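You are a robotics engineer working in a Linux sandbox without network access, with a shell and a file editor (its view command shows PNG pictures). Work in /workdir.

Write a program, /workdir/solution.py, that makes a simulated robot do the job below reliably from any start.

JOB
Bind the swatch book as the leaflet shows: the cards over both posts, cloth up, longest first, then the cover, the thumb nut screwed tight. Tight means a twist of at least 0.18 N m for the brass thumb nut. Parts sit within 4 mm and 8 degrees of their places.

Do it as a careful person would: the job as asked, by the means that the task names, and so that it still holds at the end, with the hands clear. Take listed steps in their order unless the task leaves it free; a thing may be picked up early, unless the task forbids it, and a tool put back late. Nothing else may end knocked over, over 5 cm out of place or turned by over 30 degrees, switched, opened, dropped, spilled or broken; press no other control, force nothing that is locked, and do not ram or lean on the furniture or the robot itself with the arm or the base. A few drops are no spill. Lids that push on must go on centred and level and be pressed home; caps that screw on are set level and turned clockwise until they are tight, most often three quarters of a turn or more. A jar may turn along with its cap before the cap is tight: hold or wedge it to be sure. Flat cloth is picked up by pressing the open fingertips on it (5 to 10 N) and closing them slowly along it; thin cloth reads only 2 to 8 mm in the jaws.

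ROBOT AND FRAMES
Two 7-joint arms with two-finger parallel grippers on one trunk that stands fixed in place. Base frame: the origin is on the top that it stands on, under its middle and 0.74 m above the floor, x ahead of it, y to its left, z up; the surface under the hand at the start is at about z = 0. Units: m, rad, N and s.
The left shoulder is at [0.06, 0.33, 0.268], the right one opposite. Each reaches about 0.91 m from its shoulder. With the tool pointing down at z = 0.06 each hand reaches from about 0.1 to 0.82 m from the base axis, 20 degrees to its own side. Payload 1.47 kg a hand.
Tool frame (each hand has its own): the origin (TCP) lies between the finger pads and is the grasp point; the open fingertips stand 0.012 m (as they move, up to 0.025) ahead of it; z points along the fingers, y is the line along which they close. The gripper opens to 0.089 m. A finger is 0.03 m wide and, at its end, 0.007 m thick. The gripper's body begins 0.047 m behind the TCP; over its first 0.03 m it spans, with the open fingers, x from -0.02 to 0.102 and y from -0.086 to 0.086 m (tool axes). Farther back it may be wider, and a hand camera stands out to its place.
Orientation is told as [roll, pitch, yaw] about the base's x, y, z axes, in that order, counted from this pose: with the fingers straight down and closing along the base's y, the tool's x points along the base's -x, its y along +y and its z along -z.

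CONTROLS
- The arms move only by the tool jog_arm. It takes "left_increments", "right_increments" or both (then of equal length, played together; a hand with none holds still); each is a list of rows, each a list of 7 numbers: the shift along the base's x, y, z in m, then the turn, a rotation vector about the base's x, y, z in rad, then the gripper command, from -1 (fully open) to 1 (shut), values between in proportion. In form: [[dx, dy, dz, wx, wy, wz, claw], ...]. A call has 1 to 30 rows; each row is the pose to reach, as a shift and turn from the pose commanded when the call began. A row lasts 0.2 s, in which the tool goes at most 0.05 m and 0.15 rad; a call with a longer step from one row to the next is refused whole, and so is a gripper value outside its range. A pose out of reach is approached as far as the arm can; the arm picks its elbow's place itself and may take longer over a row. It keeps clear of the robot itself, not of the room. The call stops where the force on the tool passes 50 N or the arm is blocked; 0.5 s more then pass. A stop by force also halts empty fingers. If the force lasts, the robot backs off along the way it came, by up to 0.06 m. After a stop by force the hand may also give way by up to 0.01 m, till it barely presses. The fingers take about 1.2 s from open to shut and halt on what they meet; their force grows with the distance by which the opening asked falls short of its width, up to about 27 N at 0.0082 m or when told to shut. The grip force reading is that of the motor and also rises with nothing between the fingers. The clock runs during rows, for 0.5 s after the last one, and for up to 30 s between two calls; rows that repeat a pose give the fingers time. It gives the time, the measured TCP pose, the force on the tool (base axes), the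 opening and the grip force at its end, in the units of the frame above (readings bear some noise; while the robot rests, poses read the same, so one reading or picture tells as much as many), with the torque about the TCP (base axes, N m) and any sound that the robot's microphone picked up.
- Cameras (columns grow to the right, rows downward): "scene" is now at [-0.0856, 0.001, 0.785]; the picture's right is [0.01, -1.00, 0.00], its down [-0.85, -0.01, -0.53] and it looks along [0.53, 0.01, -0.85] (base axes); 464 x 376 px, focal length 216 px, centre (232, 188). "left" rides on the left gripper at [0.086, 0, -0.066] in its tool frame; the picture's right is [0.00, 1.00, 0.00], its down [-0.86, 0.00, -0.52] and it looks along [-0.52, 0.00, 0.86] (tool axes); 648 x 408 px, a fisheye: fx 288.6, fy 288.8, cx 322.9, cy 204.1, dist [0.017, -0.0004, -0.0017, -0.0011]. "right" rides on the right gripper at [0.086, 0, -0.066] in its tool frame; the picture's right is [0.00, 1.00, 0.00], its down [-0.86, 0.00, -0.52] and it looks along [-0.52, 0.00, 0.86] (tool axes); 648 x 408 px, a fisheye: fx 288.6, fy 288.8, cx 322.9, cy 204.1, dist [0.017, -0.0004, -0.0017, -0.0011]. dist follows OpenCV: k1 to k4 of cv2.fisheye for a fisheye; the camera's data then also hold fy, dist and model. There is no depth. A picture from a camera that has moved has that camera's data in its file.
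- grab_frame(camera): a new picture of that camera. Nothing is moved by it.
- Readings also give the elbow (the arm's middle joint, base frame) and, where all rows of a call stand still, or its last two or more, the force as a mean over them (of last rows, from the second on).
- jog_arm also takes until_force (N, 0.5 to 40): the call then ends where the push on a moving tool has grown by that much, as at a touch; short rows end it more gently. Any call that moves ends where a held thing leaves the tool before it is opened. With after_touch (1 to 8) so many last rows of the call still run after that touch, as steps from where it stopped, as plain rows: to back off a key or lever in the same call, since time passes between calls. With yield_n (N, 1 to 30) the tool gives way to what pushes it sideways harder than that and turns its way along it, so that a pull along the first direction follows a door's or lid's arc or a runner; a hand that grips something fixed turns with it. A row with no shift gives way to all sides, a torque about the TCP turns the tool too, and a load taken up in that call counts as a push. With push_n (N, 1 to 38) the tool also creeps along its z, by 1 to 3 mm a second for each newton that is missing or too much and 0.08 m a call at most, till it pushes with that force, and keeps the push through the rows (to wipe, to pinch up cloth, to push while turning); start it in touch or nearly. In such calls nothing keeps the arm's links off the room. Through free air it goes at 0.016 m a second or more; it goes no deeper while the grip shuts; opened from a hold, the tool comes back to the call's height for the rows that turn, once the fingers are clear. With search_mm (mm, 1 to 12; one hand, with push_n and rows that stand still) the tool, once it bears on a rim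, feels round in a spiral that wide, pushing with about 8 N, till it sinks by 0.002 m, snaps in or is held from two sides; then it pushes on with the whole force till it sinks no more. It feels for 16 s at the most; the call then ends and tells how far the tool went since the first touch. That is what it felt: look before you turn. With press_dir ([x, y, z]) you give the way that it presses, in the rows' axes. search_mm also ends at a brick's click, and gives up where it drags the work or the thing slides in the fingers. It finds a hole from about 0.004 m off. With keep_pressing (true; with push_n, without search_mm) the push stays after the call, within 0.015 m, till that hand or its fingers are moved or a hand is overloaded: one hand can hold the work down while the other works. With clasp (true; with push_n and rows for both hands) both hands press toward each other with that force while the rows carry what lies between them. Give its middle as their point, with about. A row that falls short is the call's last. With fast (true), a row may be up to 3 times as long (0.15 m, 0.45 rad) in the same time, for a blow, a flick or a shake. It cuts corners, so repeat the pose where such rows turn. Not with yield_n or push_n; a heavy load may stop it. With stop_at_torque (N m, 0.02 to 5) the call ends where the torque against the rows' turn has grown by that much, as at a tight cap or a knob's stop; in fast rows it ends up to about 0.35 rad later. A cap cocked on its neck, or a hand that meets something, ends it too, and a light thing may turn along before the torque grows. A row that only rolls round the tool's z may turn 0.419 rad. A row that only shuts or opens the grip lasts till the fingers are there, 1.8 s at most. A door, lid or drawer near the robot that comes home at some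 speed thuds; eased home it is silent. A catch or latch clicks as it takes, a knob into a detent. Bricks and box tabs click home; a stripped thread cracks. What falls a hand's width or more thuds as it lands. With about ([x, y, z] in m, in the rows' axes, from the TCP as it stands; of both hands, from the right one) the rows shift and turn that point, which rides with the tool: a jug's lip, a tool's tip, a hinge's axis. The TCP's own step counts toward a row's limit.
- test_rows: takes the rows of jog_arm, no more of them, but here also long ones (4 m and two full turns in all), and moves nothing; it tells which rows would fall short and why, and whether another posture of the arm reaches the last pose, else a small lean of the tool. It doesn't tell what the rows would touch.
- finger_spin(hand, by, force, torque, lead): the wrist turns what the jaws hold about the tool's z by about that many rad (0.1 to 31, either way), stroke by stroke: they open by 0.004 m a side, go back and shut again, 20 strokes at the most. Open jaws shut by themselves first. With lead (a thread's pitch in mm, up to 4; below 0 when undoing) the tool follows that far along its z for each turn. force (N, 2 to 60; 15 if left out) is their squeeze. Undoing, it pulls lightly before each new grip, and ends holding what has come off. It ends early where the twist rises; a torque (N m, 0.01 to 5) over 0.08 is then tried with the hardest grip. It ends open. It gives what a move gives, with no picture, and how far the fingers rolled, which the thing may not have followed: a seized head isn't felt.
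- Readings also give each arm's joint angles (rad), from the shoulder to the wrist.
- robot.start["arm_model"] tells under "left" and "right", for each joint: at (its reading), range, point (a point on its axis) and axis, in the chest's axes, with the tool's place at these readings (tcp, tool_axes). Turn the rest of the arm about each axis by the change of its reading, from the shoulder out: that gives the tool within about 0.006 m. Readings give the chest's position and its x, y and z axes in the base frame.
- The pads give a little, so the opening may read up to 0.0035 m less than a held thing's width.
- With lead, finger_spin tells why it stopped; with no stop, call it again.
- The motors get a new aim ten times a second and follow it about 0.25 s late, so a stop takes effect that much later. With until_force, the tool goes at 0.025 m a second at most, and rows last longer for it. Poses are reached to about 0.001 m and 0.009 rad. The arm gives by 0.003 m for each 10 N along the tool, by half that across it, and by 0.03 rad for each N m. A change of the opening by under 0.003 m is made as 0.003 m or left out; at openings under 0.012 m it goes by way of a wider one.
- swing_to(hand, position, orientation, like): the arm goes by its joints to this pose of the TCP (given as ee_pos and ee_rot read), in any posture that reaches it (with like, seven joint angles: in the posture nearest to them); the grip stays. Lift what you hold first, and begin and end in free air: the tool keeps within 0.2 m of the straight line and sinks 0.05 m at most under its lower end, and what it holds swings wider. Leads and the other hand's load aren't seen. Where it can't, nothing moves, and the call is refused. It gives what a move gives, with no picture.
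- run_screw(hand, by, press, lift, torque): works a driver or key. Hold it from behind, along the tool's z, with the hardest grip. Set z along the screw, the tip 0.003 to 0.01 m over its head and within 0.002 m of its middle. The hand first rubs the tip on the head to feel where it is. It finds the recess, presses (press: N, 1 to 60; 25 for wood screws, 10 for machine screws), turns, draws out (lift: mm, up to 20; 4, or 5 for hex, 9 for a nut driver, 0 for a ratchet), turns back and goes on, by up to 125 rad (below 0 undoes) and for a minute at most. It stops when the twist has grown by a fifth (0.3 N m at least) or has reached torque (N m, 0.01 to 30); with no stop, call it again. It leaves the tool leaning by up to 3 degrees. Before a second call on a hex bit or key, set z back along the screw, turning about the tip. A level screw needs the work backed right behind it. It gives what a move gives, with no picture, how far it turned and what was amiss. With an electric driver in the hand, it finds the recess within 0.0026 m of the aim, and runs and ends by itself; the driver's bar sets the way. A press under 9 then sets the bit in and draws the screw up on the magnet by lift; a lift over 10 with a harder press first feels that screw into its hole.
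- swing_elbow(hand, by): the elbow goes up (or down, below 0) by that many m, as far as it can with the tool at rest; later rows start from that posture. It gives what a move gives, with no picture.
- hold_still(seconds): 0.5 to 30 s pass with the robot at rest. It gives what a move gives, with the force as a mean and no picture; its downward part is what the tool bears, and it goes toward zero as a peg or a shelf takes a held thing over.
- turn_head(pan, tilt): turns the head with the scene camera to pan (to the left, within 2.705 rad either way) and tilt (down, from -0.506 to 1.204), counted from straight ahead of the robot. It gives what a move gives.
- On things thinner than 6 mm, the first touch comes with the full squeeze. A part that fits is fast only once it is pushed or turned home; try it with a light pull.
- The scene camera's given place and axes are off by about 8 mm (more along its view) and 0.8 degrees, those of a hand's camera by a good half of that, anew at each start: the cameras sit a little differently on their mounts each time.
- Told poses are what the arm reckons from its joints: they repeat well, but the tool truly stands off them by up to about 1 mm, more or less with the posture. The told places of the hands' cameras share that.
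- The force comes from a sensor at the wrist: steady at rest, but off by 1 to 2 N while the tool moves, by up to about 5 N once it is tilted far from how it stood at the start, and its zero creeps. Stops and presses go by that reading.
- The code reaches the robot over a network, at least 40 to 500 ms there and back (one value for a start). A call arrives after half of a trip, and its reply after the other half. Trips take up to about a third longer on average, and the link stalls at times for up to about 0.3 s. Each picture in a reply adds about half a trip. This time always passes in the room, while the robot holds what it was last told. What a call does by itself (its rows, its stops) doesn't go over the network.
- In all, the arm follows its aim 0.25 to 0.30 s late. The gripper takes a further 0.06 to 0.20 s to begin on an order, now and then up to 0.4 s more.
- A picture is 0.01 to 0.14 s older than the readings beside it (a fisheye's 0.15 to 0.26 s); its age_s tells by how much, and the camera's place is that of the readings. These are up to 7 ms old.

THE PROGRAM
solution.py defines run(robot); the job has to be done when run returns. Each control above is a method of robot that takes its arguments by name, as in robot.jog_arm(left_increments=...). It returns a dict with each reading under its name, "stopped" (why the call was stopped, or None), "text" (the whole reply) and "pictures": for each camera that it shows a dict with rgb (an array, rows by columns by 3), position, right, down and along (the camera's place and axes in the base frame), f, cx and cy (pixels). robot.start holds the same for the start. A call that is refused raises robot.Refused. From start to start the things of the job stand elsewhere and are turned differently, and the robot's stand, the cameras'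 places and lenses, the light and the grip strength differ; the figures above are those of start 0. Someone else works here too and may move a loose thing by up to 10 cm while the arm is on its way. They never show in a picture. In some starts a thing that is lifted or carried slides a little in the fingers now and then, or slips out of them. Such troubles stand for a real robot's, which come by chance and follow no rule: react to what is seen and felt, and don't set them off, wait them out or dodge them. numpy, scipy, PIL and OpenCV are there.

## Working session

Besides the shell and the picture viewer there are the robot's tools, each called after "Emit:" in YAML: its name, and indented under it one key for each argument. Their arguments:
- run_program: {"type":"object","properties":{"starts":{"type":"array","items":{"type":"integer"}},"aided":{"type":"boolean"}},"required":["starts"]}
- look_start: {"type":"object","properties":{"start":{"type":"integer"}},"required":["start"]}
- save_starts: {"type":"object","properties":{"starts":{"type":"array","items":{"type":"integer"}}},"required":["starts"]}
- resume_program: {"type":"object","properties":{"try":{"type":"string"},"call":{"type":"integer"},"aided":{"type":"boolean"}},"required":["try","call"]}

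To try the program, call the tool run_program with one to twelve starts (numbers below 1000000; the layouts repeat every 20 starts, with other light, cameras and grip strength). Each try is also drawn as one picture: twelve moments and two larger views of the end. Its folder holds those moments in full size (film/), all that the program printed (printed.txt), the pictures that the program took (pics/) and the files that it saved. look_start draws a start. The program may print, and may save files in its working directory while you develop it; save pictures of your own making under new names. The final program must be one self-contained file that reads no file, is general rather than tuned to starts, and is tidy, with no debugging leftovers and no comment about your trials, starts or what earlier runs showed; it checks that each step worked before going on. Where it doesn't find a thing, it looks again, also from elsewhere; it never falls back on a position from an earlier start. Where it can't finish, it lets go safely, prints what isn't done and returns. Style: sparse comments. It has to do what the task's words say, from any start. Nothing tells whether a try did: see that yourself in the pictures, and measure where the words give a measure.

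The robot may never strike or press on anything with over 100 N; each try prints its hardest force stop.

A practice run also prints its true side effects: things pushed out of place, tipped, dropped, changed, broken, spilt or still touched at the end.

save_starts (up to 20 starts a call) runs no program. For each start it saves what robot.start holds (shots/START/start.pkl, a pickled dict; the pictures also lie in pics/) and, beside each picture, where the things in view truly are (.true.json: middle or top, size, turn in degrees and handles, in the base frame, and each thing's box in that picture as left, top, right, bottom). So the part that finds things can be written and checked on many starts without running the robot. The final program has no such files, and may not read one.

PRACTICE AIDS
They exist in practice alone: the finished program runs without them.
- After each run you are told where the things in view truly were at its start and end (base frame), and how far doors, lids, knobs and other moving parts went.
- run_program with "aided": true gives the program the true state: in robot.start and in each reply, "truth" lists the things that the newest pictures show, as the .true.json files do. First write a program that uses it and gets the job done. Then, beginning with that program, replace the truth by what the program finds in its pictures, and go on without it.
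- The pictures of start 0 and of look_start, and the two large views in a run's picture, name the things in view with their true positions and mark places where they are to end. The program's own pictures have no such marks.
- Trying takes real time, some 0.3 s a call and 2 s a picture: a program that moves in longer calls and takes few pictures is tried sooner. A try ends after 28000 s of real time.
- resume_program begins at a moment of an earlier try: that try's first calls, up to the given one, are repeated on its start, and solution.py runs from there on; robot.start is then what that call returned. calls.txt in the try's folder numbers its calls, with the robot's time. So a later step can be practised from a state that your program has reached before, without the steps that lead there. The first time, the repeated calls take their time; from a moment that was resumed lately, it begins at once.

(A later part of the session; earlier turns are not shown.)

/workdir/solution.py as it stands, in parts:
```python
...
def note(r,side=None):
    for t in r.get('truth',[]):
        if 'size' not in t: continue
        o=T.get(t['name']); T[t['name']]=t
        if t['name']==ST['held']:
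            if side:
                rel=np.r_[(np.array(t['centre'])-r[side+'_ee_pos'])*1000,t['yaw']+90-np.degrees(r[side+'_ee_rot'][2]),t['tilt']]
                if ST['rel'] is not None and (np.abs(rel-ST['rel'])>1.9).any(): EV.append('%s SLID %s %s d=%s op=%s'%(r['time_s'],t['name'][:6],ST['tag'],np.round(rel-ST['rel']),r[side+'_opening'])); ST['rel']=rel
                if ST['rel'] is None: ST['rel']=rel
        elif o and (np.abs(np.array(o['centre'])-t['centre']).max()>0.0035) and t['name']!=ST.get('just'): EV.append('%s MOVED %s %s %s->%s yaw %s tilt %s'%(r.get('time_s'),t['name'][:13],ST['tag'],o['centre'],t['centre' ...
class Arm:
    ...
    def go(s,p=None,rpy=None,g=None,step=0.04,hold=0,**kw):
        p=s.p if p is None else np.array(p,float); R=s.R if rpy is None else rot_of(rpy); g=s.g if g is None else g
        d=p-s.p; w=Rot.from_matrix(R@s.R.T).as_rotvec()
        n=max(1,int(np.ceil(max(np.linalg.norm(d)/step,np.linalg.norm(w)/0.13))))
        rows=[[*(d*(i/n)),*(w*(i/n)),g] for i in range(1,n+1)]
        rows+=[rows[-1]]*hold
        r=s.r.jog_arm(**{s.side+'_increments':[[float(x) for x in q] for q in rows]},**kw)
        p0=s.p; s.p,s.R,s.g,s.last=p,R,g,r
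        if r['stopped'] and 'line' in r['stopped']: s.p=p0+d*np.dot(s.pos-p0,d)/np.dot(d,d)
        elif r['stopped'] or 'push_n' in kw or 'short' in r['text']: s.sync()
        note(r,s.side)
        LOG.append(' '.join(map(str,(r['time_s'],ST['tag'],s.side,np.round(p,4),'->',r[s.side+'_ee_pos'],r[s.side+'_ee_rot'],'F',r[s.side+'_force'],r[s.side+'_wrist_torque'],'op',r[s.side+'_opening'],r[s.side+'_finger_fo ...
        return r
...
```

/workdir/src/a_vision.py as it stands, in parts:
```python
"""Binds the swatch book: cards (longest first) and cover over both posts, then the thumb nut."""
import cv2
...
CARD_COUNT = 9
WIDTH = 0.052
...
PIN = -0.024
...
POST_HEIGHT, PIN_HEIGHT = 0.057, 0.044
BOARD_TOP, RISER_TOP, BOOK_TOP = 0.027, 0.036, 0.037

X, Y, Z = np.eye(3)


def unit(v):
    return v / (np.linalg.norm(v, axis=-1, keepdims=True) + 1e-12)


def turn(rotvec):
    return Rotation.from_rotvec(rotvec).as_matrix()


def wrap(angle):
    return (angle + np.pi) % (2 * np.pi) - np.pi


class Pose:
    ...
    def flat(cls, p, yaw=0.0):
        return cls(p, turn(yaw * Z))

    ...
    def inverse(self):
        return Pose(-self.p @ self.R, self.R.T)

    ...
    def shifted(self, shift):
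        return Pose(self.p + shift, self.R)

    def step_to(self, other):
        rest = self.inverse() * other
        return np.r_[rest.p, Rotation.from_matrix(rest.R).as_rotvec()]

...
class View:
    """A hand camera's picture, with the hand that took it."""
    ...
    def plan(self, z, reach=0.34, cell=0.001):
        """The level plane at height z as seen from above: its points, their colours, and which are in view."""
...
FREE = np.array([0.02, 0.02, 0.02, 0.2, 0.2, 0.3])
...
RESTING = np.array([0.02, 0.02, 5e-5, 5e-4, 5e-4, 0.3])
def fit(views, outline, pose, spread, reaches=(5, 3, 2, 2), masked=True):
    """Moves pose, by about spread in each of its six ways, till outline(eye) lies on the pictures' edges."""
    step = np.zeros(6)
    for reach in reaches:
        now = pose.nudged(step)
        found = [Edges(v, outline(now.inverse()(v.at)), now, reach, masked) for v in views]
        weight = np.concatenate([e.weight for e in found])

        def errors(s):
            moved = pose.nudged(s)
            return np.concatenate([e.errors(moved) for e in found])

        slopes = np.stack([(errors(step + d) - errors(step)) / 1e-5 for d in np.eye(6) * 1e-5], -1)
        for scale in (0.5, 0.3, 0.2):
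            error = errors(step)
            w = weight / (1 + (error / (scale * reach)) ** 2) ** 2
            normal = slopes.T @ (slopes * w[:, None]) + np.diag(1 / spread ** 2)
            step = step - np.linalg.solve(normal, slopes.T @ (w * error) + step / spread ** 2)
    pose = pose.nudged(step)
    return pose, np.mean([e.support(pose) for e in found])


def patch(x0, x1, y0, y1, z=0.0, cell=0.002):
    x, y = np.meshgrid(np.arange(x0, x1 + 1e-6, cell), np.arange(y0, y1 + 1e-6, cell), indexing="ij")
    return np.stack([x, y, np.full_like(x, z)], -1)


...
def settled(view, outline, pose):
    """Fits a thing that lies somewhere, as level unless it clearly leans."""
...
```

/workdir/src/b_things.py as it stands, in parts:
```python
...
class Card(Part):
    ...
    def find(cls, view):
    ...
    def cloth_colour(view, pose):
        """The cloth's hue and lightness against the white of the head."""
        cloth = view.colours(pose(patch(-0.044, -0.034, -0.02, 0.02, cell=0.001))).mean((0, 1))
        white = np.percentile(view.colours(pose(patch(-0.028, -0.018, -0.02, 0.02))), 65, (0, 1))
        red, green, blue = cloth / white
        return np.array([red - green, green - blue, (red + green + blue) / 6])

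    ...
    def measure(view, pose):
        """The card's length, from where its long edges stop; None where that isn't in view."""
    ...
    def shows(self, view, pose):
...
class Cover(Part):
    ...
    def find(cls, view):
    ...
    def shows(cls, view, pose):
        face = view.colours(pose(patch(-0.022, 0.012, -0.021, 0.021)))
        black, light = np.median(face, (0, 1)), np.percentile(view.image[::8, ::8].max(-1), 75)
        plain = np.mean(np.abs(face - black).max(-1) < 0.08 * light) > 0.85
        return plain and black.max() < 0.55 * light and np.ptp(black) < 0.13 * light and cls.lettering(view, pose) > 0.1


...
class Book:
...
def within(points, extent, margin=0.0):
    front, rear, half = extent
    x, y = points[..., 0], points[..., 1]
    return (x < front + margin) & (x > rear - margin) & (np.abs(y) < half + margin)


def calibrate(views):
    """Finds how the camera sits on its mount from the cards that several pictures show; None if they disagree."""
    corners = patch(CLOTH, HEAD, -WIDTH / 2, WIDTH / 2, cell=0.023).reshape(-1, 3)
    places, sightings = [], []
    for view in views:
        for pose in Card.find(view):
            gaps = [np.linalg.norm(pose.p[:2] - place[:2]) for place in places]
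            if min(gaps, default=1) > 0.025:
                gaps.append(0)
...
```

View /workdir/v/m.png

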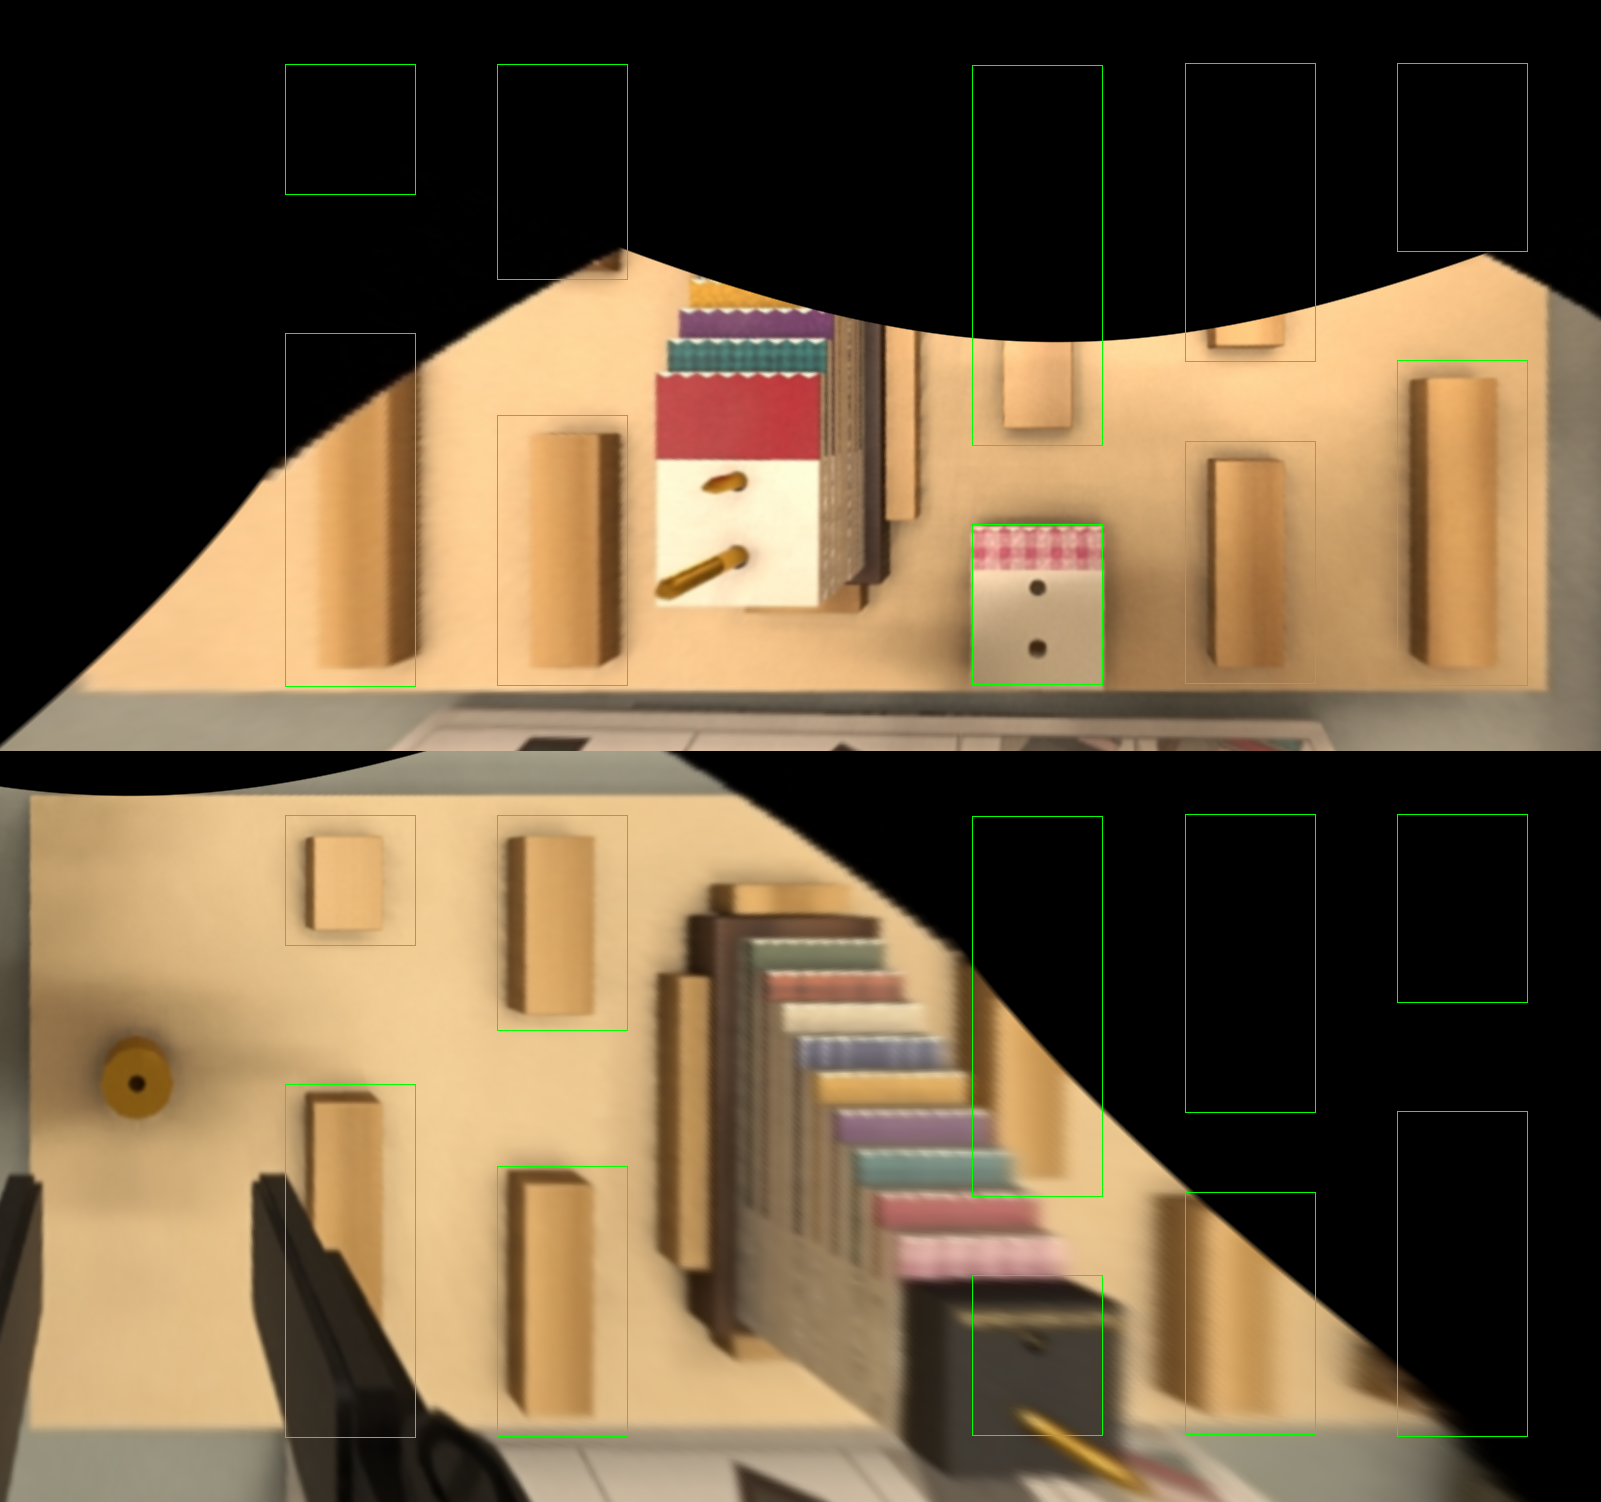

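```bash
cd /workdir && python3 - <<'E'
s=open('src/a_vision.py').read()
s=s.replace('''BOARD_TOP, RISER_TOP, BOOK_TOP = 0.027, 0.036, 0.037
''','''BOARD_TOP, RISER_TOP, BOOK_TOP = 0.027, 0.036, 0.037
BOARD_EXTENT = 0.074, -0.194, 0.31
RISER_WIDTH, RISER_INSET, FENCE_WIDTH = 0.028, 0.006, 0.015
THREAD_PITCH, THREAD_LEAD_IN = 0.001, 0.007

FULL_OPENING = 0.089
CARRY_HEIGHT = 0.14
TIGHT, TIGHT_ENOUGH = 0.25, 0.2
''')
open('src/a_vision.py','w').write(s)
E
cat > src/c_arm.py <<'E'
class Unfinished(Exception):
    pass


def tip_reach(opening):
    """How far the fingertips stand ahead of the TCP."""
    return np.interp(opening, [0.028, 0.042, 0.052, 0.056, 0.066, 0.089],
                     [0.0245, 0.0237, 0.0224, 0.0218, 0.0198, 0.012])


def camera_pose(picture):
    return Pose(picture["position"], np.array([picture[k] for k in ("right", "down", "along")]).T)


class Arm:
    """One arm. Its hand's pose is level, x away from its camera, when the fingers point straight down."""

    def __init__(self, robot, side):
        self.robot, self.side, self.reply = robot, side, robot.start
        self.sign = 1 if side == "left" else -1  # its own side, and the way in which its wrist has room
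        self.aim, self.spin, self.claw = self.pose, self.pose.yaw, -1.0
        self.camera = self.pose.inverse() * camera_pose(robot.start["pictures"][side])
        self.mount = np.zeros(6)
        self.part = self.held = None

    def read(self, name):
        return np.array(self.reply[f"{self.side}_{name}"], float)

    @property
    def pose(self):
        return Pose(self.read("ee_pos"), Rotation.from_euler("xyz", self.read("ee_rot")).as_matrix())

    @property
    def opening(self):
        return float(self.read("opening"))

    def view(self, picture):
        return View(picture, camera_pose(picture) * self.camera.inverse(), self.opening, self.mount)

    def look(self):
        return self.view(self.robot.grab_frame(camera=self.side)["pictures"][self.side])

    def move(self, goal=None, opening=None, step=0.04, rest=0, **options):
        """One straight move from the pose last commanded; returns why it was stopped, if it was."""
        start, goal = self.aim, goal or self.aim
        if opening is not None:
            self.claw = float(np.clip(1 - 2 * opening / FULL_OPENING, -1, 1))
        whole = np.r_[goal.p - start.p, Rotation.from_matrix(goal.R @ start.R.T).as_rotvec()]
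        count = np.ceil(max(np.linalg.norm(whole[:3]) / step, np.linalg.norm(whole[3:]) / 0.14))
        count = int(np.clip(count, 1, 30 - rest))
        rows = [[*(whole * min(k / count, 1)).tolist(), self.claw] for k in range(1, count + rest + 1)]
        self.reply = self.robot.jog_arm(**{f"{self.side}_increments": rows}, **options)
        stopped = self.reply["stopped"]
        self.spin += wrap(self.pose.yaw - self.spin)
        self.aim = goal
        if stopped and "line" in stopped:
            way = unit(whole[:3])
            self.aim = Pose(start.p + way * ((self.pose.p - start.p) @ way), goal.R)
        elif stopped or "push_n" in options or "short" in self.reply["text"]:
            self.aim = self.pose
        return stopped

    def wait(self):
        self.reply = self.robot.hold_still(seconds=0.5)

    def rise(self, height=CARRY_HEIGHT, **options):
        if self.aim.p[2] < height - 0.003:
            return self.move(Pose([*self.aim.p[:2], height], self.aim.R), **options)

    def travel(self, goal, opening=None, spin=None):
        """Goes to goal over the top of everything, the wrist turning the way that it can. True if it got there."""
        if self.rise(min(goal.p[2], CARRY_HEIGHT)):
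            return False
        ways = [goal.yaw] if spin is None else [spin]
        if spin is None and goal.yaw * self.sign < -0.1:
            ways = [way for way in (goal.yaw, goal.yaw + 2 * np.pi * self.sign) if way * self.sign > -1.5]
        for way in ways:
            start, turned = self.aim, way - self.spin
            legs = int(abs(turned) // 2.5) + 1
            for share in np.arange(1, legs + 1) / legs:
                leg = Pose(start.p + share * (goal.p - start.p), turn((share - 1) * turned * Z) @ goal.R)
                if self.move(leg, opening, rest=2 * (share == 1)):
                    return False
            miss = self.pose.step_to(goal)
            if np.linalg.norm(miss[:3]) < 0.005 and np.linalg.norm(miss[3:]) < 0.05:
                return True
        return False

    def grip(self, part):
        self.move(opening=0, rest=2)
        return -0.004 < self.opening - part.width < 0.003

    def holding(self):
        return self.part is not None and self.opening > self.part.width - 0.005

    def let_go(self, opening):
        self.part = self.held = None
        for _ in range(3):
            self.move(opening=opening, rest=1)
            if self.opening > opening - 0.003:
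                break
E
cat > src/d_job.py <<'E'
class Job:
    def __init__(self, robot):
        self.robot = robot
        self.arms = [Arm(robot, side) for side in ("left", "right")]
        self.book, self.parts = None, []
        self.active = self.inspector = None

    def run(self):
        self.find_book()
        for arm in self.arms:
            self.park(arm)
        self.take_stock([view for arm in self.arms for view in self.calibrate(arm)])
        for part in self.parts:
            self.add(part)
            print(f"{part.name} is on")

    # Moving about

    def over_book(self, x, y, z):
        return Pose.flat([*self.book.pose((x, y, 0))[:2], z])

    def park(self, arm):
        arm.travel(self.over_book(-0.09, 0.35 * arm.sign, 0.24), FULL_OPENING)

    def arm_for(self, point):
        """The arm on that side of the book, with the other one out of its way."""
        beside = point[1] - self.book.pose.p[1]
        if self.active and beside * self.active.sign > -0.03:
            return self.active
        return self.use(self.arms[int(beside < 0)])

    def use(self, arm):
        if self.active not in (None, arm):
            self.park(self.active)
        self.active = arm
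        return arm

    def look_from(self, arm, pose, spin=None):
        arm.travel(pose, FULL_OPENING, spin)
        return arm.look()

    # Finding things

    def find_book(self):
        def views():
            for arm in self.arms:
                yield arm.view(self.robot.start["pictures"][arm.side])
            for x in (0.38, 0.28, 0.46):
                for arm in self.arms:
                    for y in (0.04, 0.3):
                        yield self.look_from(arm, Pose((x, y * arm.sign, 0.32)))

        for arm in self.arms:
            arm.rise(0.28)
        for view in views():
            for pose in Book.find(view):
                self.book = Book(pose)
                return
        raise Unfinished("the book's back was not found")

    def calibrate(self, arm):
        """Looks over this arm's half of the board and finds from that how its camera truly sits."""
        self.use(arm)
        views = []
        for rise in (0, 0.04):
            views += [self.look_from(arm, self.over_book(x, 0.17 * arm.sign, 0.26 + rise)) for x in (-0.1, -0.01)]
            for spin in np.linspace(0, 3.1, 4) * arm.sign:
                views.append(self.look_from(arm, self.over_book(-0.03, 0, 0.2 + rise) * Pose.flat((0, 0, 0), spin), spin))
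            mount = calibrate(views)
            if mount is not None:
                arm.mount = mount
                self.book.pose = fit(views[-4:], self.book.outline, self.book.pose, RESTING, (12, 8, 4, 2))[0]
                return views
        raise Unfinished(f"the {arm.side} camera could not be calibrated")

    def search_views(self, centre):
        """New pictures from ever more places around centre, then over the whole board."""
        spots = [centre + (x, y, 0) for x, y in ((-0.01, 0), (-0.1, 0), (0.04, 0.08), (0.04, -0.08))]
        spots += [self.book.pose((x, y, 0)) for y in (0.3, 0.1, -0.1, -0.3) for x in (-0.02, -0.16)]
        for spot in spots:
            x = min(spot[0], self.book.pose.p[0] + 0.06)
            yield self.look_from(self.arm_for(spot), Pose((max(x, 0.22), spot[1], 0.24)))

    def sightings(self, kind, view):
        """Those before the leaflet, whose pictures show the parts as well."""
        return [pose for pose in kind.find(view) if self.book.pose.inverse()(pose.p)[0] < BOARD_EXTENT[0] + 0.03]

    def take_stock(self, views):
        seen = {kind: [] for kind in (Card, Cover, Nut)}

        def note(view):
            for kind, sightings in seen.items():
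                for pose in self.sightings(kind, view):
                    steep = unit(view.at - pose.p)[2]
                    if steep > 0.75:
                        sightings.append((steep, view, pose))

        for view in views:
            note(view)
        more = self.search_views(self.book.pose.p)
        while True:
            cards = sort_cards(seen[Card])
            if len(cards) == CARD_COUNT and seen[Cover] and seen[Nut]:
                break
            view = next(more, None)
            if view is None:
                raise Unfinished(f"only {len(cards)} cards, {len(seen[Cover]) and 1} cover "
                                 f"and {len(seen[Nut]) and 1} nut were found")
            note(view)
        cover, nut = (max(seen[kind], key=lambda s: s[0])[2] for kind in (Cover, Nut))
        self.parts = cards + [Cover("the cover", cover), Nut("the thumb nut", nut)]

    def spot(self, view, part):
        """Updates where part lies if the picture shows it."""
        pose, support = settled(view, part.outline, part.pose)
        near = support > 0.85 and np.linalg.norm(pose.p - part.pose.p) < 0.008
        if not (near and part.shows(view, pose)):
            found = [p for p in self.sightings(type(part), view) if part.shows(view, p)]
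            if not found:
                return False
            pose = min(found, key=lambda p: np.linalg.norm(p.p - part.pose.p))
        part.pose = pose
        return True

    def search(self, part):
        if not any(self.spot(view, part) for view in self.search_views(part.pose.p)):
            raise Unfinished(f"{part.name} was not found")

    def inspect(self, arm):
        """Measures the posts with the arm that is to work on them, and returns its two pictures."""
        views = [self.look_from(arm, self.book.pose * Pose((0.025, y * arm.sign, CARRY_HEIGHT - BOOK_TOP)))
                 for y in (-0.04, 0.04)]
        level = Pose.flat([*self.book.pose.p[:2], BOOK_TOP], self.book.pose.yaw)
        spread = np.array([0.005, 0.005, 0.0002, 0.001, 0.001, 0.03])
        self.book.pose, support = fit(views, self.book.outline, level, spread, (7, 4, 3, 2, 2))
        self.inspector = arm
        return views

    # Taking and carrying

    def floor(self, points, part):
        """The height of the highest known thing under each point, part itself aside."""
        on_book = self.book.pose.inverse()(points)
        tops = [BOARD_TOP * within(on_book, BOARD_EXTENT), BOOK_TOP * within(on_book, Book.extent, FENCE_WIDTH),
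                (BOOK_TOP + POST_HEIGHT) * within(on_book, (0.003, PIN - 0.003, 0.003))]
        for other in self.parts:
            front, rear, _ = other.extent
            if abs(other.home.p[2] - other.thick - RISER_TOP) < 0.004 and not isinstance(other, Nut):
                riser = front - RISER_INSET, rear + RISER_INSET, RISER_WIDTH / 2
                tops.append(RISER_TOP * within(other.home.inverse()(points), riser))
            if other is not part:
                local = other.pose.inverse()(points)
                tops.append(other.pose(local * [1, 1, 0])[..., 2] * within(local, other.extent))
        return np.max(tops, 0)

    def plan_grip(self, part):
        """The pose at which the fingertips should close, their opening before, and whether to get there by touch."""
        lean = Rotation.from_matrix(turn(-part.pose.yaw * Z) @ part.pose.R).as_rotvec()
        R = turn(part.pose.yaw * Z) @ turn(lean * min(1, 0.3 / (np.linalg.norm(lean) + 1e-9)))
        clear_of_pin = max(PIN_HEIGHT - self.book.height - 0.006, 0)
        wanted = part.thick + min(0.007, clear_of_pin) if not isinstance(part, Nut) else part.thick - 0.002
        front, rear, half = part.extent
        places = [part.grip_at] + ([] if isinstance(part, Nut) else list(np.arange(front, rear, -0.004)))
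        plans = []
        for gap in (0.009, 0.003):
            for x in places:
                top = part.pose(x * X)
                feet = np.concatenate([patch(-0.016, 0.016, y, y + gap + 0.007) for y in (half + 0.001, -half - gap - 0.008)])
                feet = Pose(top, R)(feet)
                room = np.min(feet[..., 2] - self.floor(feet, part))
                depth = min(wanted, room - 0.0015)
                merit = min(room, 0.0035) + 0.1 * depth - 0.02 * abs(x - part.grip_at) + 0.05 * gap
                plans.append((merit, Pose(top, R), part.width + 2 * gap, depth))
        _, top, opening, depth = max(plans, key=lambda plan: plan[0])
        by_touch = depth < 0.005 or part.pose.tilt > 0.05
        return top * Pose(-(max(depth, 0.005) if by_touch else depth) * Z), opening, by_touch

    def pick(self, arm, part):
        """Takes part by its long edges. False if it isn't where it was, or isn't in the fingers afterwards."""
        reach = tip_reach(part.width)
        for clearance in (None, 0.03):
            planned = part.pose
            tips, opening, by_touch = self.plan_grip(part)
            if clearance is None:
                arm.travel(Pose.flat([*tips.p[:2], max(CARRY_HEIGHT, tips.p[2] + 0.08)], tips.yaw), opening)
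            elif arm.move(tips * Pose((reach + clearance) * Z), opening, rest=2):
                return False
            if not self.spot(arm.look(), part):
                arm.rise()
                self.search(part)
                return False
            if np.linalg.norm(planned.step_to(part.pose) * [1, 1, 1, 0.03, 0.03, 0.05]) > 0.015:
                return False
        tips, opening, by_touch = self.plan_grip(part)
        arm.move(tips * Pose((reach + 0.02) * Z), opening, until_force=4)
        advance = reach - tip_reach(opening)
        if arm.move(tips * Pose((reach - by_touch * advance) * Z), step=0.004, until_force=4):
            arm.move(arm.aim * Pose((advance + 0.0003) * Z))
        elif by_touch:
            arm.move(tips * Pose(reach * Z))
        deep = arm.pose.inverse()(part.pose.p)[2] + reach > 0.0015 or part.pose.tilt > 0.05
        if not (deep and arm.grip(part)):
            arm.let_go(opening)
            return False
        held = arm.pose.inverse() * part.pose
        arm.part, arm.held = part, Pose(held.p * [1, 0, 1], turn(-held.yaw * Z) @ held.R)
        return self.check_hold(arm)

    def check_hold(self, arm):
        """Measures how the part sits in the fingers. False, with the fingers open again, if it is gone."""
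        part = arm.part
        part.pose = arm.pose * arm.held
        if not arm.holding():
            arm.let_go(part.width + 0.018)
            return False
        view = arm.look()
        spread = np.array([0.001, 0.0005, 0.004, 0.01, 0.2, 0.005])

        def attempt(drop, pitch):
            pivot = (arm.held.p[2] - part.thick / 2) * Z
            guess = Pose(pivot - drop * Z, turn(-pitch * Y)) * Pose(-pivot) * arm.held
            return fit([view], part.outline, view.hand * guess, spread, (4, 3, 2, 2), masked=False)

        pose, support = attempt(0, 0)
        if support < 0.8:
            others = [attempt(drop, pitch) for drop in (0, 0.003, 0.006, 0.009)
                      for pitch in (-0.1, 0, 0.07, 0.14, 0.22, 0.3, 0.4, 0.5, 0.6, 0.75)]
            pose, support = max([(pose, support + 0.04)] + others, key=lambda f: f[1])
        if support > 0.5:
            arm.held, part.pose = view.hand.inverse() * pose, pose
        return True

    def well_held(self, arm, tilt, overlap):
        part, held = arm.part, arm.held
        top = held(part.grip_at * X)
        return held.tilt < tilt and abs(top[0]) < 0.012 and top[2] + tip_reach(part.width) > overlap

    def put_back(self, arm):
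        """Lays the held part on its own rest, to take it anew from there."""
        part = arm.part
        lean = Rotation.from_matrix(arm.held.R).as_rotvec()
        held = Pose(arm.held.p, turn(lean * min(1, 0.25 / (np.linalg.norm(lean) + 1e-9))))
        goal = part.home * held.inverse()
        arm.travel(Pose([*goal.p[:2], max(CARRY_HEIGHT, arm.aim.p[2])], goal.R))
        if arm.holding():
            arm.move(goal.shifted(0.015 * Z), step=0.02)
        if arm.holding():
            arm.move(goal.shifted(-0.002 * Z), step=0.004, until_force=4)
        part.pose = part.home if arm.holding() else arm.pose * arm.held
        arm.let_go(part.width + 0.012)
        arm.rise()

    # Putting together

    def add(self, part):
        for attempt in range(10):
            arm = self.arm_for(part.pose.p)
            if self.inspector is not arm:
                self.inspect(arm)
            if not self.pick(arm, part):
                continue
            arm.rise(step=0.02, rest=2)
            if self.check_hold(arm):
                if attempt < 5 and not self.well_held(arm, 0.07, 0.007):
                    self.put_back(arm)
                    continue
                self.thread(arm)
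            if arm.part:
                self.put_back(arm)
                self.inspector = None
            elif self.screw(arm, part) if isinstance(part, Nut) else self.check_seated(arm, part):
                part.pose = self.book.seat(part)
                self.book.stack.append(part)
                return
        raise Unfinished(f"{part.name} would not go on")

    def thread(self, arm):
        """Lowers the held part over the posts and lets it go there. It stays in the hand if it won't go on."""
        part = arm.part

        def above(clearance):
            return self.book.pose * Pose((POST_HEIGHT + part.thick + clearance) * Z)

        for _ in range(3):
            arm.travel(above(0.025) * arm.held.inverse())
            if not self.check_hold(arm) or not self.well_held(arm, 0.22, 0.002):
                return
            arm.move(above(0.018) * arm.held.inverse(), until_force=4)
            for clearance in (0.013, 0.009, 0.006, 0.003):
                miss = (above(clearance).p - (arm.pose * arm.held).p) * [0.6, 0.6, 0]
                goal = above(clearance) * arm.held.inverse()
                if not arm.holding() or arm.move(Pose([*(arm.aim.p + miss)[:2], goal.p[2]], goal.R), until_force=4):
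                    break
            down = self.lower(arm)
            if not self.check_hold(arm):
                return
            if down and self.is_down(arm):
                arm.let_go(part.width + 0.012)
                arm.rise()
                return
            arm.rise(step=0.01)
            if not self.check_hold(arm):
                return

    def is_down(self, arm):
        part = arm.part
        x, y, z = self.book.pose.inverse()((arm.pose * arm.held).p)
        if isinstance(part, Nut):
            return np.hypot(x, y) < 0.004 and z - part.thick < POST_HEIGHT - 0.004
        tips = arm.pose(np.array([[-0.015, 0, -tip_reach(part.width)], [0.015, 0, -tip_reach(part.width)]]))
        lowest = min(self.book.pose.inverse()(tips)[:, 2].min(), z - part.thick)
        return np.hypot(x, y) < 0.004 and lowest < self.book.height + 0.003

    def lower(self, arm):
        """Goes down till the part is well over the posts, feeling for the holes where it bears on a tip."""
        part, free = arm.part, arm.read("force")[2]
        for _ in range(4):
            if not arm.holding():
                return False
            drop = (arm.pose * arm.held).p[2] - self.book.seat(part).p[2] + 0.002
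            arm.move(arm.aim.shifted(-drop * Z), step=0.004, until_force=4)
            if self.is_down(arm):
                return True
            if arm.holding():
                arm.move(Pose([*arm.aim.p[:2], arm.pose.p[2] - 0.002], arm.aim.R), rest=2)
            if arm.holding() and arm.read("force")[2] - free > 3 and not self.is_down(arm):
                arm.move(rest=1, push_n=5, search_mm=3)
        return False

    def on_top(self, views, part):
        """Where part is if it is over both posts: its offset from its seat."""
        seat = self.book.seat(part)
        fits = []
        for height in (0, 0.004, 0.008, 0.013, 0.019, 0.026, 0.034):
            fits.append(fit(views, part.outline, seat * Pose(height * Z), FREE))
            if fits[-1][1] > 0.75:
                break
        pose, support = max(fits, key=lambda f: f[1])
        offset = seat.step_to(pose)
        there = support > 0.5 and np.linalg.norm(offset[:2]) < 0.003 and offset[2] > -0.002
        part.pose = pose if there else part.pose
        return offset if there and any(part.shows(view, pose) for view in views) else None

    def check_seated(self, arm, part):
        for _ in range(3):
            offset = self.on_top(self.inspect(arm), part)
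            if offset is None or abs(offset[5]) > 0.06:
                return False
            if offset[2] < 0.002 and np.linalg.norm(offset[3:5]) < 0.04:
                return True
            self.press_home(arm, part)
        return False

    def press_home(self, arm, part):
        """Pushes a part that hangs on the posts down, a fingertip on either side of them."""
        goal = self.book.seat(part) * Pose((PIN / 2, 0, tip_reach(0.028) - 0.002))
        if arm.travel(Pose([*goal.p[:2], CARRY_HEIGHT], goal.R), 0.028):
            arm.move(goal, step=0.004, until_force=6)
        arm.rise()

    def screw(self, arm, nut):
        """Turns the nut tight, stroke by stroke. False if it isn't on the post."""
        offset = self.on_top(self.inspect(arm), nut)
        if offset is None:
            return False
        first, last = (0.1, -2.9) if arm.sign < 0 else (2.9, -0.1)
        height = min(offset[2], POST_HEIGHT - THREAD_LEAD_IN - self.book.height)
        opening, torque = nut.width + 0.014, 0

        def hand(spin):
            lift = max(height, 0) + 0.003 + tip_reach(nut.width)
            return self.book.pose * Pose.flat((self.book.height + lift) * Z, spin - self.book.pose.yaw)

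        arm.travel(Pose([*hand(first).p[:2], CARRY_HEIGHT], hand(first).R), opening, first)
        for _ in range(22):
            arm.move(hand(first), step=0.01, rest=1)
            if not arm.grip(nut):
                break
            zero = self.twist(arm)
            height -= (first - last) * THREAD_PITCH / (2 * np.pi)
            if arm.move(hand(last), stop_at_torque=0.1) or self.twist(arm, 1) - zero > 0.1:
                torque = self.tighten(arm, zero)
            arm.let_go(opening)
            if torque >= TIGHT_ENOUGH:
                break
        arm.let_go(opening)
        arm.rise()
        offset = self.on_top(self.inspect(arm), nut)
        if offset is None:
            return False
        if torque < TIGHT_ENOUGH or offset[2] > 0.002:
            raise Unfinished(f"the thumb nut is not tight ({torque:.2f} N m, {offset[2] * 1000:.0f} mm over the cover)")
        print(f"the thumb nut is tightened with {torque:.2f} N m")
        return True

    @staticmethod
    def twist(arm, readings=2):
        values = [arm.read("wrist_torque")[2]]
        for _ in range(readings - 1):
            arm.wait()
            values.append(arm.read("wrist_torque")[2])
        return np.mean(values)

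    def tighten(self, arm, zero):
        """Turns on in small steps till the twist is enough or grows no more; returns what it came to."""
        torques = [self.twist(arm) - zero]
        while torques[-1] < TIGHT and len(torques) < 14:
            arm.move(Pose(arm.aim.p, turn(-0.07 * Z) @ arm.aim.R), rest=1)
            torques.append(self.twist(arm) - zero)
            if len(torques) > 4 and np.mean(torques[-2:]) < np.mean(torques[-5:-3]) + 0.015:
                break
        return np.mean(sorted(torques)[-2:])

    def finish(self):
        """Leaves the hands empty and clear."""
        for arm in self.arms:
            if arm.holding():
                self.put_back(arm)
            elif arm.claw > 0.9:
                arm.let_go(WIDTH + 0.012)
            arm.rise()
            if self.book:
                self.park(arm)


def sort_cards(sightings):
    """The different cards among (steepness, view, pose), longest first."""
    groups = []
    for _, view, pose in sorted(sightings, key=lambda s: -s[0]):
        group = next((g for g in groups if np.linalg.norm(g[0][1].p[:2] - pose.p[:2]) < 0.012), None)
        if group is None:
            groups.append(group := [])
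        group.append((view, pose))
    cards = []
    for group in sorted(groups, key=len, reverse=True):
        lengths = [length for view, pose in group if (length := Card.measure(view, pose))]
        if lengths and all(abs(np.median(lengths) - card.length) > 0.005 for card in cards):
            cards.append(Card(group[0][1], np.median(lengths), Card.cloth_colour(*group[0])))
    for card in cards:
        card.rivals = cards
    return sorted(cards, key=lambda card: -card.length)


def run(robot):
    job = Job(robot)
    try:
        job.run()
    except (Unfinished, robot.Refused) as trouble:
        left = [part.name for part in job.parts if part not in job.book.stack] or ["the whole job"]
        print(f"Stopped: {trouble}. Not done: {', '.join(left)}.")
    finally:
        job.finish()
E
cat > src/z_dev.py <<'E'
import pickle as _pk, sys as _sys, time as _time
_LOG=[]; _OUT=[]; _T={}; _ST={'t':0,'n':0}
np.set_printoptions(precision=2,suppress=True,linewidth=250)
def _who():
    f=_sys._getframe(2); n=[]
    while f and len(n)<3:
        if f.f_code.co_name not in('move','w','look','<listcomp>','<genexpr>','look_from'): n.append(f.f_code.co_name)
        f=f.f_back
    return '<'.join(n)
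def _P(p): return None if p is None else '%s|%s'%(p.p*1000,np.degrees(Rotation.from_matrix(p.R).as_rotvec()))
def _fmt(r):
    if isinstance(r,Pose): return _P(r)
    if isinstance(r,np.ndarray) and r.shape==(6,): return str(r*[1000,1000,1000,57.3,57.3,57.3])
    if isinstance(r,(tuple,list)): return '('+', '.join(_fmt(x) for x in r)+')'
    if isinstance(r,(float,np.floating)): return '%.4f'%r
    return '' if isinstance(r,(View,Arm)) else str(r)
class _Robot:
    def __init__(s,r): s._r=r; s.start=r.start; s.Refused=r.Refused
    def __getattr__(s,name):
        def w(**kw):
            r=getattr(s._r,name)(**kw); _ST['n']+=1; _ST['t']=r.get('time_s',_ST['t'])
            for t in r.get('truth',[]): _T[t['name']]=t
            if name=='jog_arm':
                sd='left' if 'left_increments' in kw else 'right'
                _LOG.append('%d %.1f %s %s %s rot%s F%s T%s op%.1f %s %s'%(_ST['n'],r['time_s'],_who(),sd[0],np.array(r[sd+'_ee_pos'])*1000,r[sd+'_ee_rot'],r[sd+'_force'],r[sd+'_wrist_torque'],r[sd+'_opening']*1000,[k for k in kw if 'incr' not in k],(str(r['stopped'])[:70] if r['stopped'] else '')+r['text'].split('head pan')[1][22:].replace('\n',' / ')[:130]))
            return r
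        return w
_look=Arm.look
def _look2(s):
    v=_look(s); _OUT.append(dict(n=_ST['n'],tag=_who(),side=s.side,pic=v.picture,hand=(v.hand.p,v.hand.R),opening=s.opening,mount=s.mount.copy(),held=s.held and (s.held.p,s.held.R),part=s.part and s.part.name,truth=dict(_T)))
    _LOG.append('%d   pic %d %s drift %s'%(_ST['n'],len(_OUT)-1,_who(),(v.hand.p-s.pose.p)*1000)); return v
Arm.look=_look2
_fit=fit
def fit(*a,**k):
    r=_fit(*a,**k); _ST['sup']=r[1]; _ST['best']=max(_ST.get('best',0),r[1]); _ST['fits']=_ST.get('fits',0)+1; return r
def _trace(name,extra):
    f=getattr(Job,name)
    def w(s,*a,**k):
        _ST['best']=0; _ST['fits']=0; r=f(s,*a,**k)
        _LOG.append('%d ## %s -> %s %s (best %.2f of %d)'%(_ST['n'],name,_fmt(r),extra(s,*a),_ST['best'],_ST['fits'])); return r
    setattr(Job,name,w)
_trace('inspect',lambda s,a:a.side+' '+_P(s.book.pose)+' sup %.2f'%_ST['sup'])
_trace('calibrate',lambda s,a:_fmt(a.mount)+_P(s.book.pose))
_trace('take_stock',lambda s,v:'\n'+'\n'.join('   %s %s'%(p.name,_P(p.pose)) for p in s.parts))
_trace('spot',lambda s,v,p:p.name+' '+_P(p.pose))
_trace('plan_grip',lambda s,p:'')
_trace('check_hold',lambda s,a:_P(a.held))
_trace('on_top',lambda s,v,p:p.name)
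_trace('lower',lambda s,a:_P(a.held and s.book.pose.inverse()*a.pose*a.held))
for _n in('pick','put_back','press_home','search','tighten','add'): _trace(_n,lambda *a:'')
_run=run
def run(robot):
    try: _run(_Robot(robot))
    finally:
        open('log.txt','w').write('\n'.join(_LOG)+'\n'); _pk.dump(_OUT,open('out.pkl','wb'))
E
cat > build.sh <<'E'
#!/bin/bash
# usage: build.sh [dev] [extra files]
cd /workdir
python3 - "$@" <<'P'
import sys,glob
fs=sorted(glob.glob('src/[a-y]_*.py'))+(['src/z_dev.py']+sys.argv[2:] if sys.argv[1:] else [])
open('solution.py','w').write('\n\n\n'.join(open(f).read().strip('\n') for f in fs)+'\n')
P
python3 -c "import solution"
E
chmod +x build.sh; ./build.sh dev; wc -l solution.py
```

```text
1154 solution.py
```

Emit:
run_program:
  starts: [1]
  aided: true

```text
start 1: the program ran to its end; ended at 858 s after 536 calls; force stops 0; side effects: none; picture: runs/012_start1/film.png
truly, at the start (base frame, m): green swatch card middle [0.332, 0.085, 0.038], turned -90.0 degrees; orange swatch card middle [0.434, -0.19, 0.038], turned -90.0 degrees; cream swatch card middle [0.439, 0.255, 0.038], turned -90.0 degrees; blue swatch card middle [0.315, 0.17, 0.038], turned -90.0 degrees; yellow swatch card middle [0.45, -0.105, 0.038], turned -90.0 degrees; purple swatch card middle [0.455, 0.17, 0.038], turned -90.0 degrees; teal swatch card middle [0.299, -0.105, 0.038], turned -90.0 degrees; red swatch card middle [0.293, 0.255, 0.038], turned -90.0 degrees; pink swatch card middle [0.472, 0.085, 0.038], turned -90.0 degrees; black book cover middle [0.282, -0.19, 0.04], turned -90.0 degrees; brass thumb nut middle [0.36, -0.275, 0.035], turned -90.0 degrees; swatch book back middle [0.38, -0.01, 0.061], turned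 -90.0 degrees; swatch work board middle [0.38, -0.01, 0.018], turned -90.0 degrees; swatch book leaflet middle [0.643, -0.017, 0.133], turned -92.0 degrees; teal t-shirt middle [0.527, 0.504, 0.036], its own corners (two of the hem, then the upper outer ends) [[0.519, 0.522, 0.025], [0.513, 0.502, 0.005], [0.588, 0.485, 0.005], [0.423, 0.48, 0.012]], the middle of its top edge [0.524, 0.442, 0.005], 19% lying open; sample basket middle [0.52, 0.5, 0.03], turned -90.0 degrees
truly, at the end (base frame, m): green swatch card middle [0.38, -0.009, 0.039], turned -90.0 degrees; orange swatch card middle [0.385, -0.009, 0.043], turned -90.0 degrees; cream swatch card middle [0.391, -0.009, 0.047], turned -90.0 degrees; blue swatch card middle [0.396, -0.009, 0.051], turned -90.0 degrees; yellow swatch card middle [0.401, -0.01, 0.055], turned -90.0 degrees; purple swatch card middle [0.407, -0.009, 0.059], turned -90.0 degrees; teal swatch card middle [0.412, -0.009, 0.063], turned -90.0 degrees; red swatch card middle [0.418, -0.009, 0.067], turned -90.0 degrees; pink swatch card middle [0.423, -0.009, 0.071], turned -90.0 degrees; black book cover middle [0.429, -0.009, 0.077], turned -90.0 degrees; brass thumb nut middle [0.44, -0.009, 0.088], turned -133.0 degrees; teal t-shirt middle [0.527, 0.504, 0.036], its own corners (two of the hem, then the upper outer ends) [[0.519, 0.522, 0.025], [0.513, 0.502, 0.005], [0.588, 0.485, 0.005], [0.423, 0.48, 0.012]], the middle of its top edge [0.524, 0.442, 0.005], 19% lying open; sample basket middle [0.52, 0.5, 0.03], turned -90.0 degrees; checked neckerchief middle [0.542, -0.518, 0.021], its own corners [[0.514, -0.556, 0.001], [0.441, -0.469, 0.004], [0.515, -0.456, 0.025], [0.67, -0.607, 0.001]], 26% lying open; swatch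 book back middle [0.38, -0.009, 0.061], turned -90.0 degrees; swatch work board middle [0.38, -0.01, 0.018], turned -90.0 degrees
the 151 mm card is on
the 139 mm card is on
the 131 mm card is on
the 117 mm card is on
the 106 mm card is on
the 95 mm card is on
the 85 mm card is on
the 73 mm card is on
the 66 mm card is on
the cover is on
the thumb nut is tightened with 0.25 N m
the thumb nut is on
```

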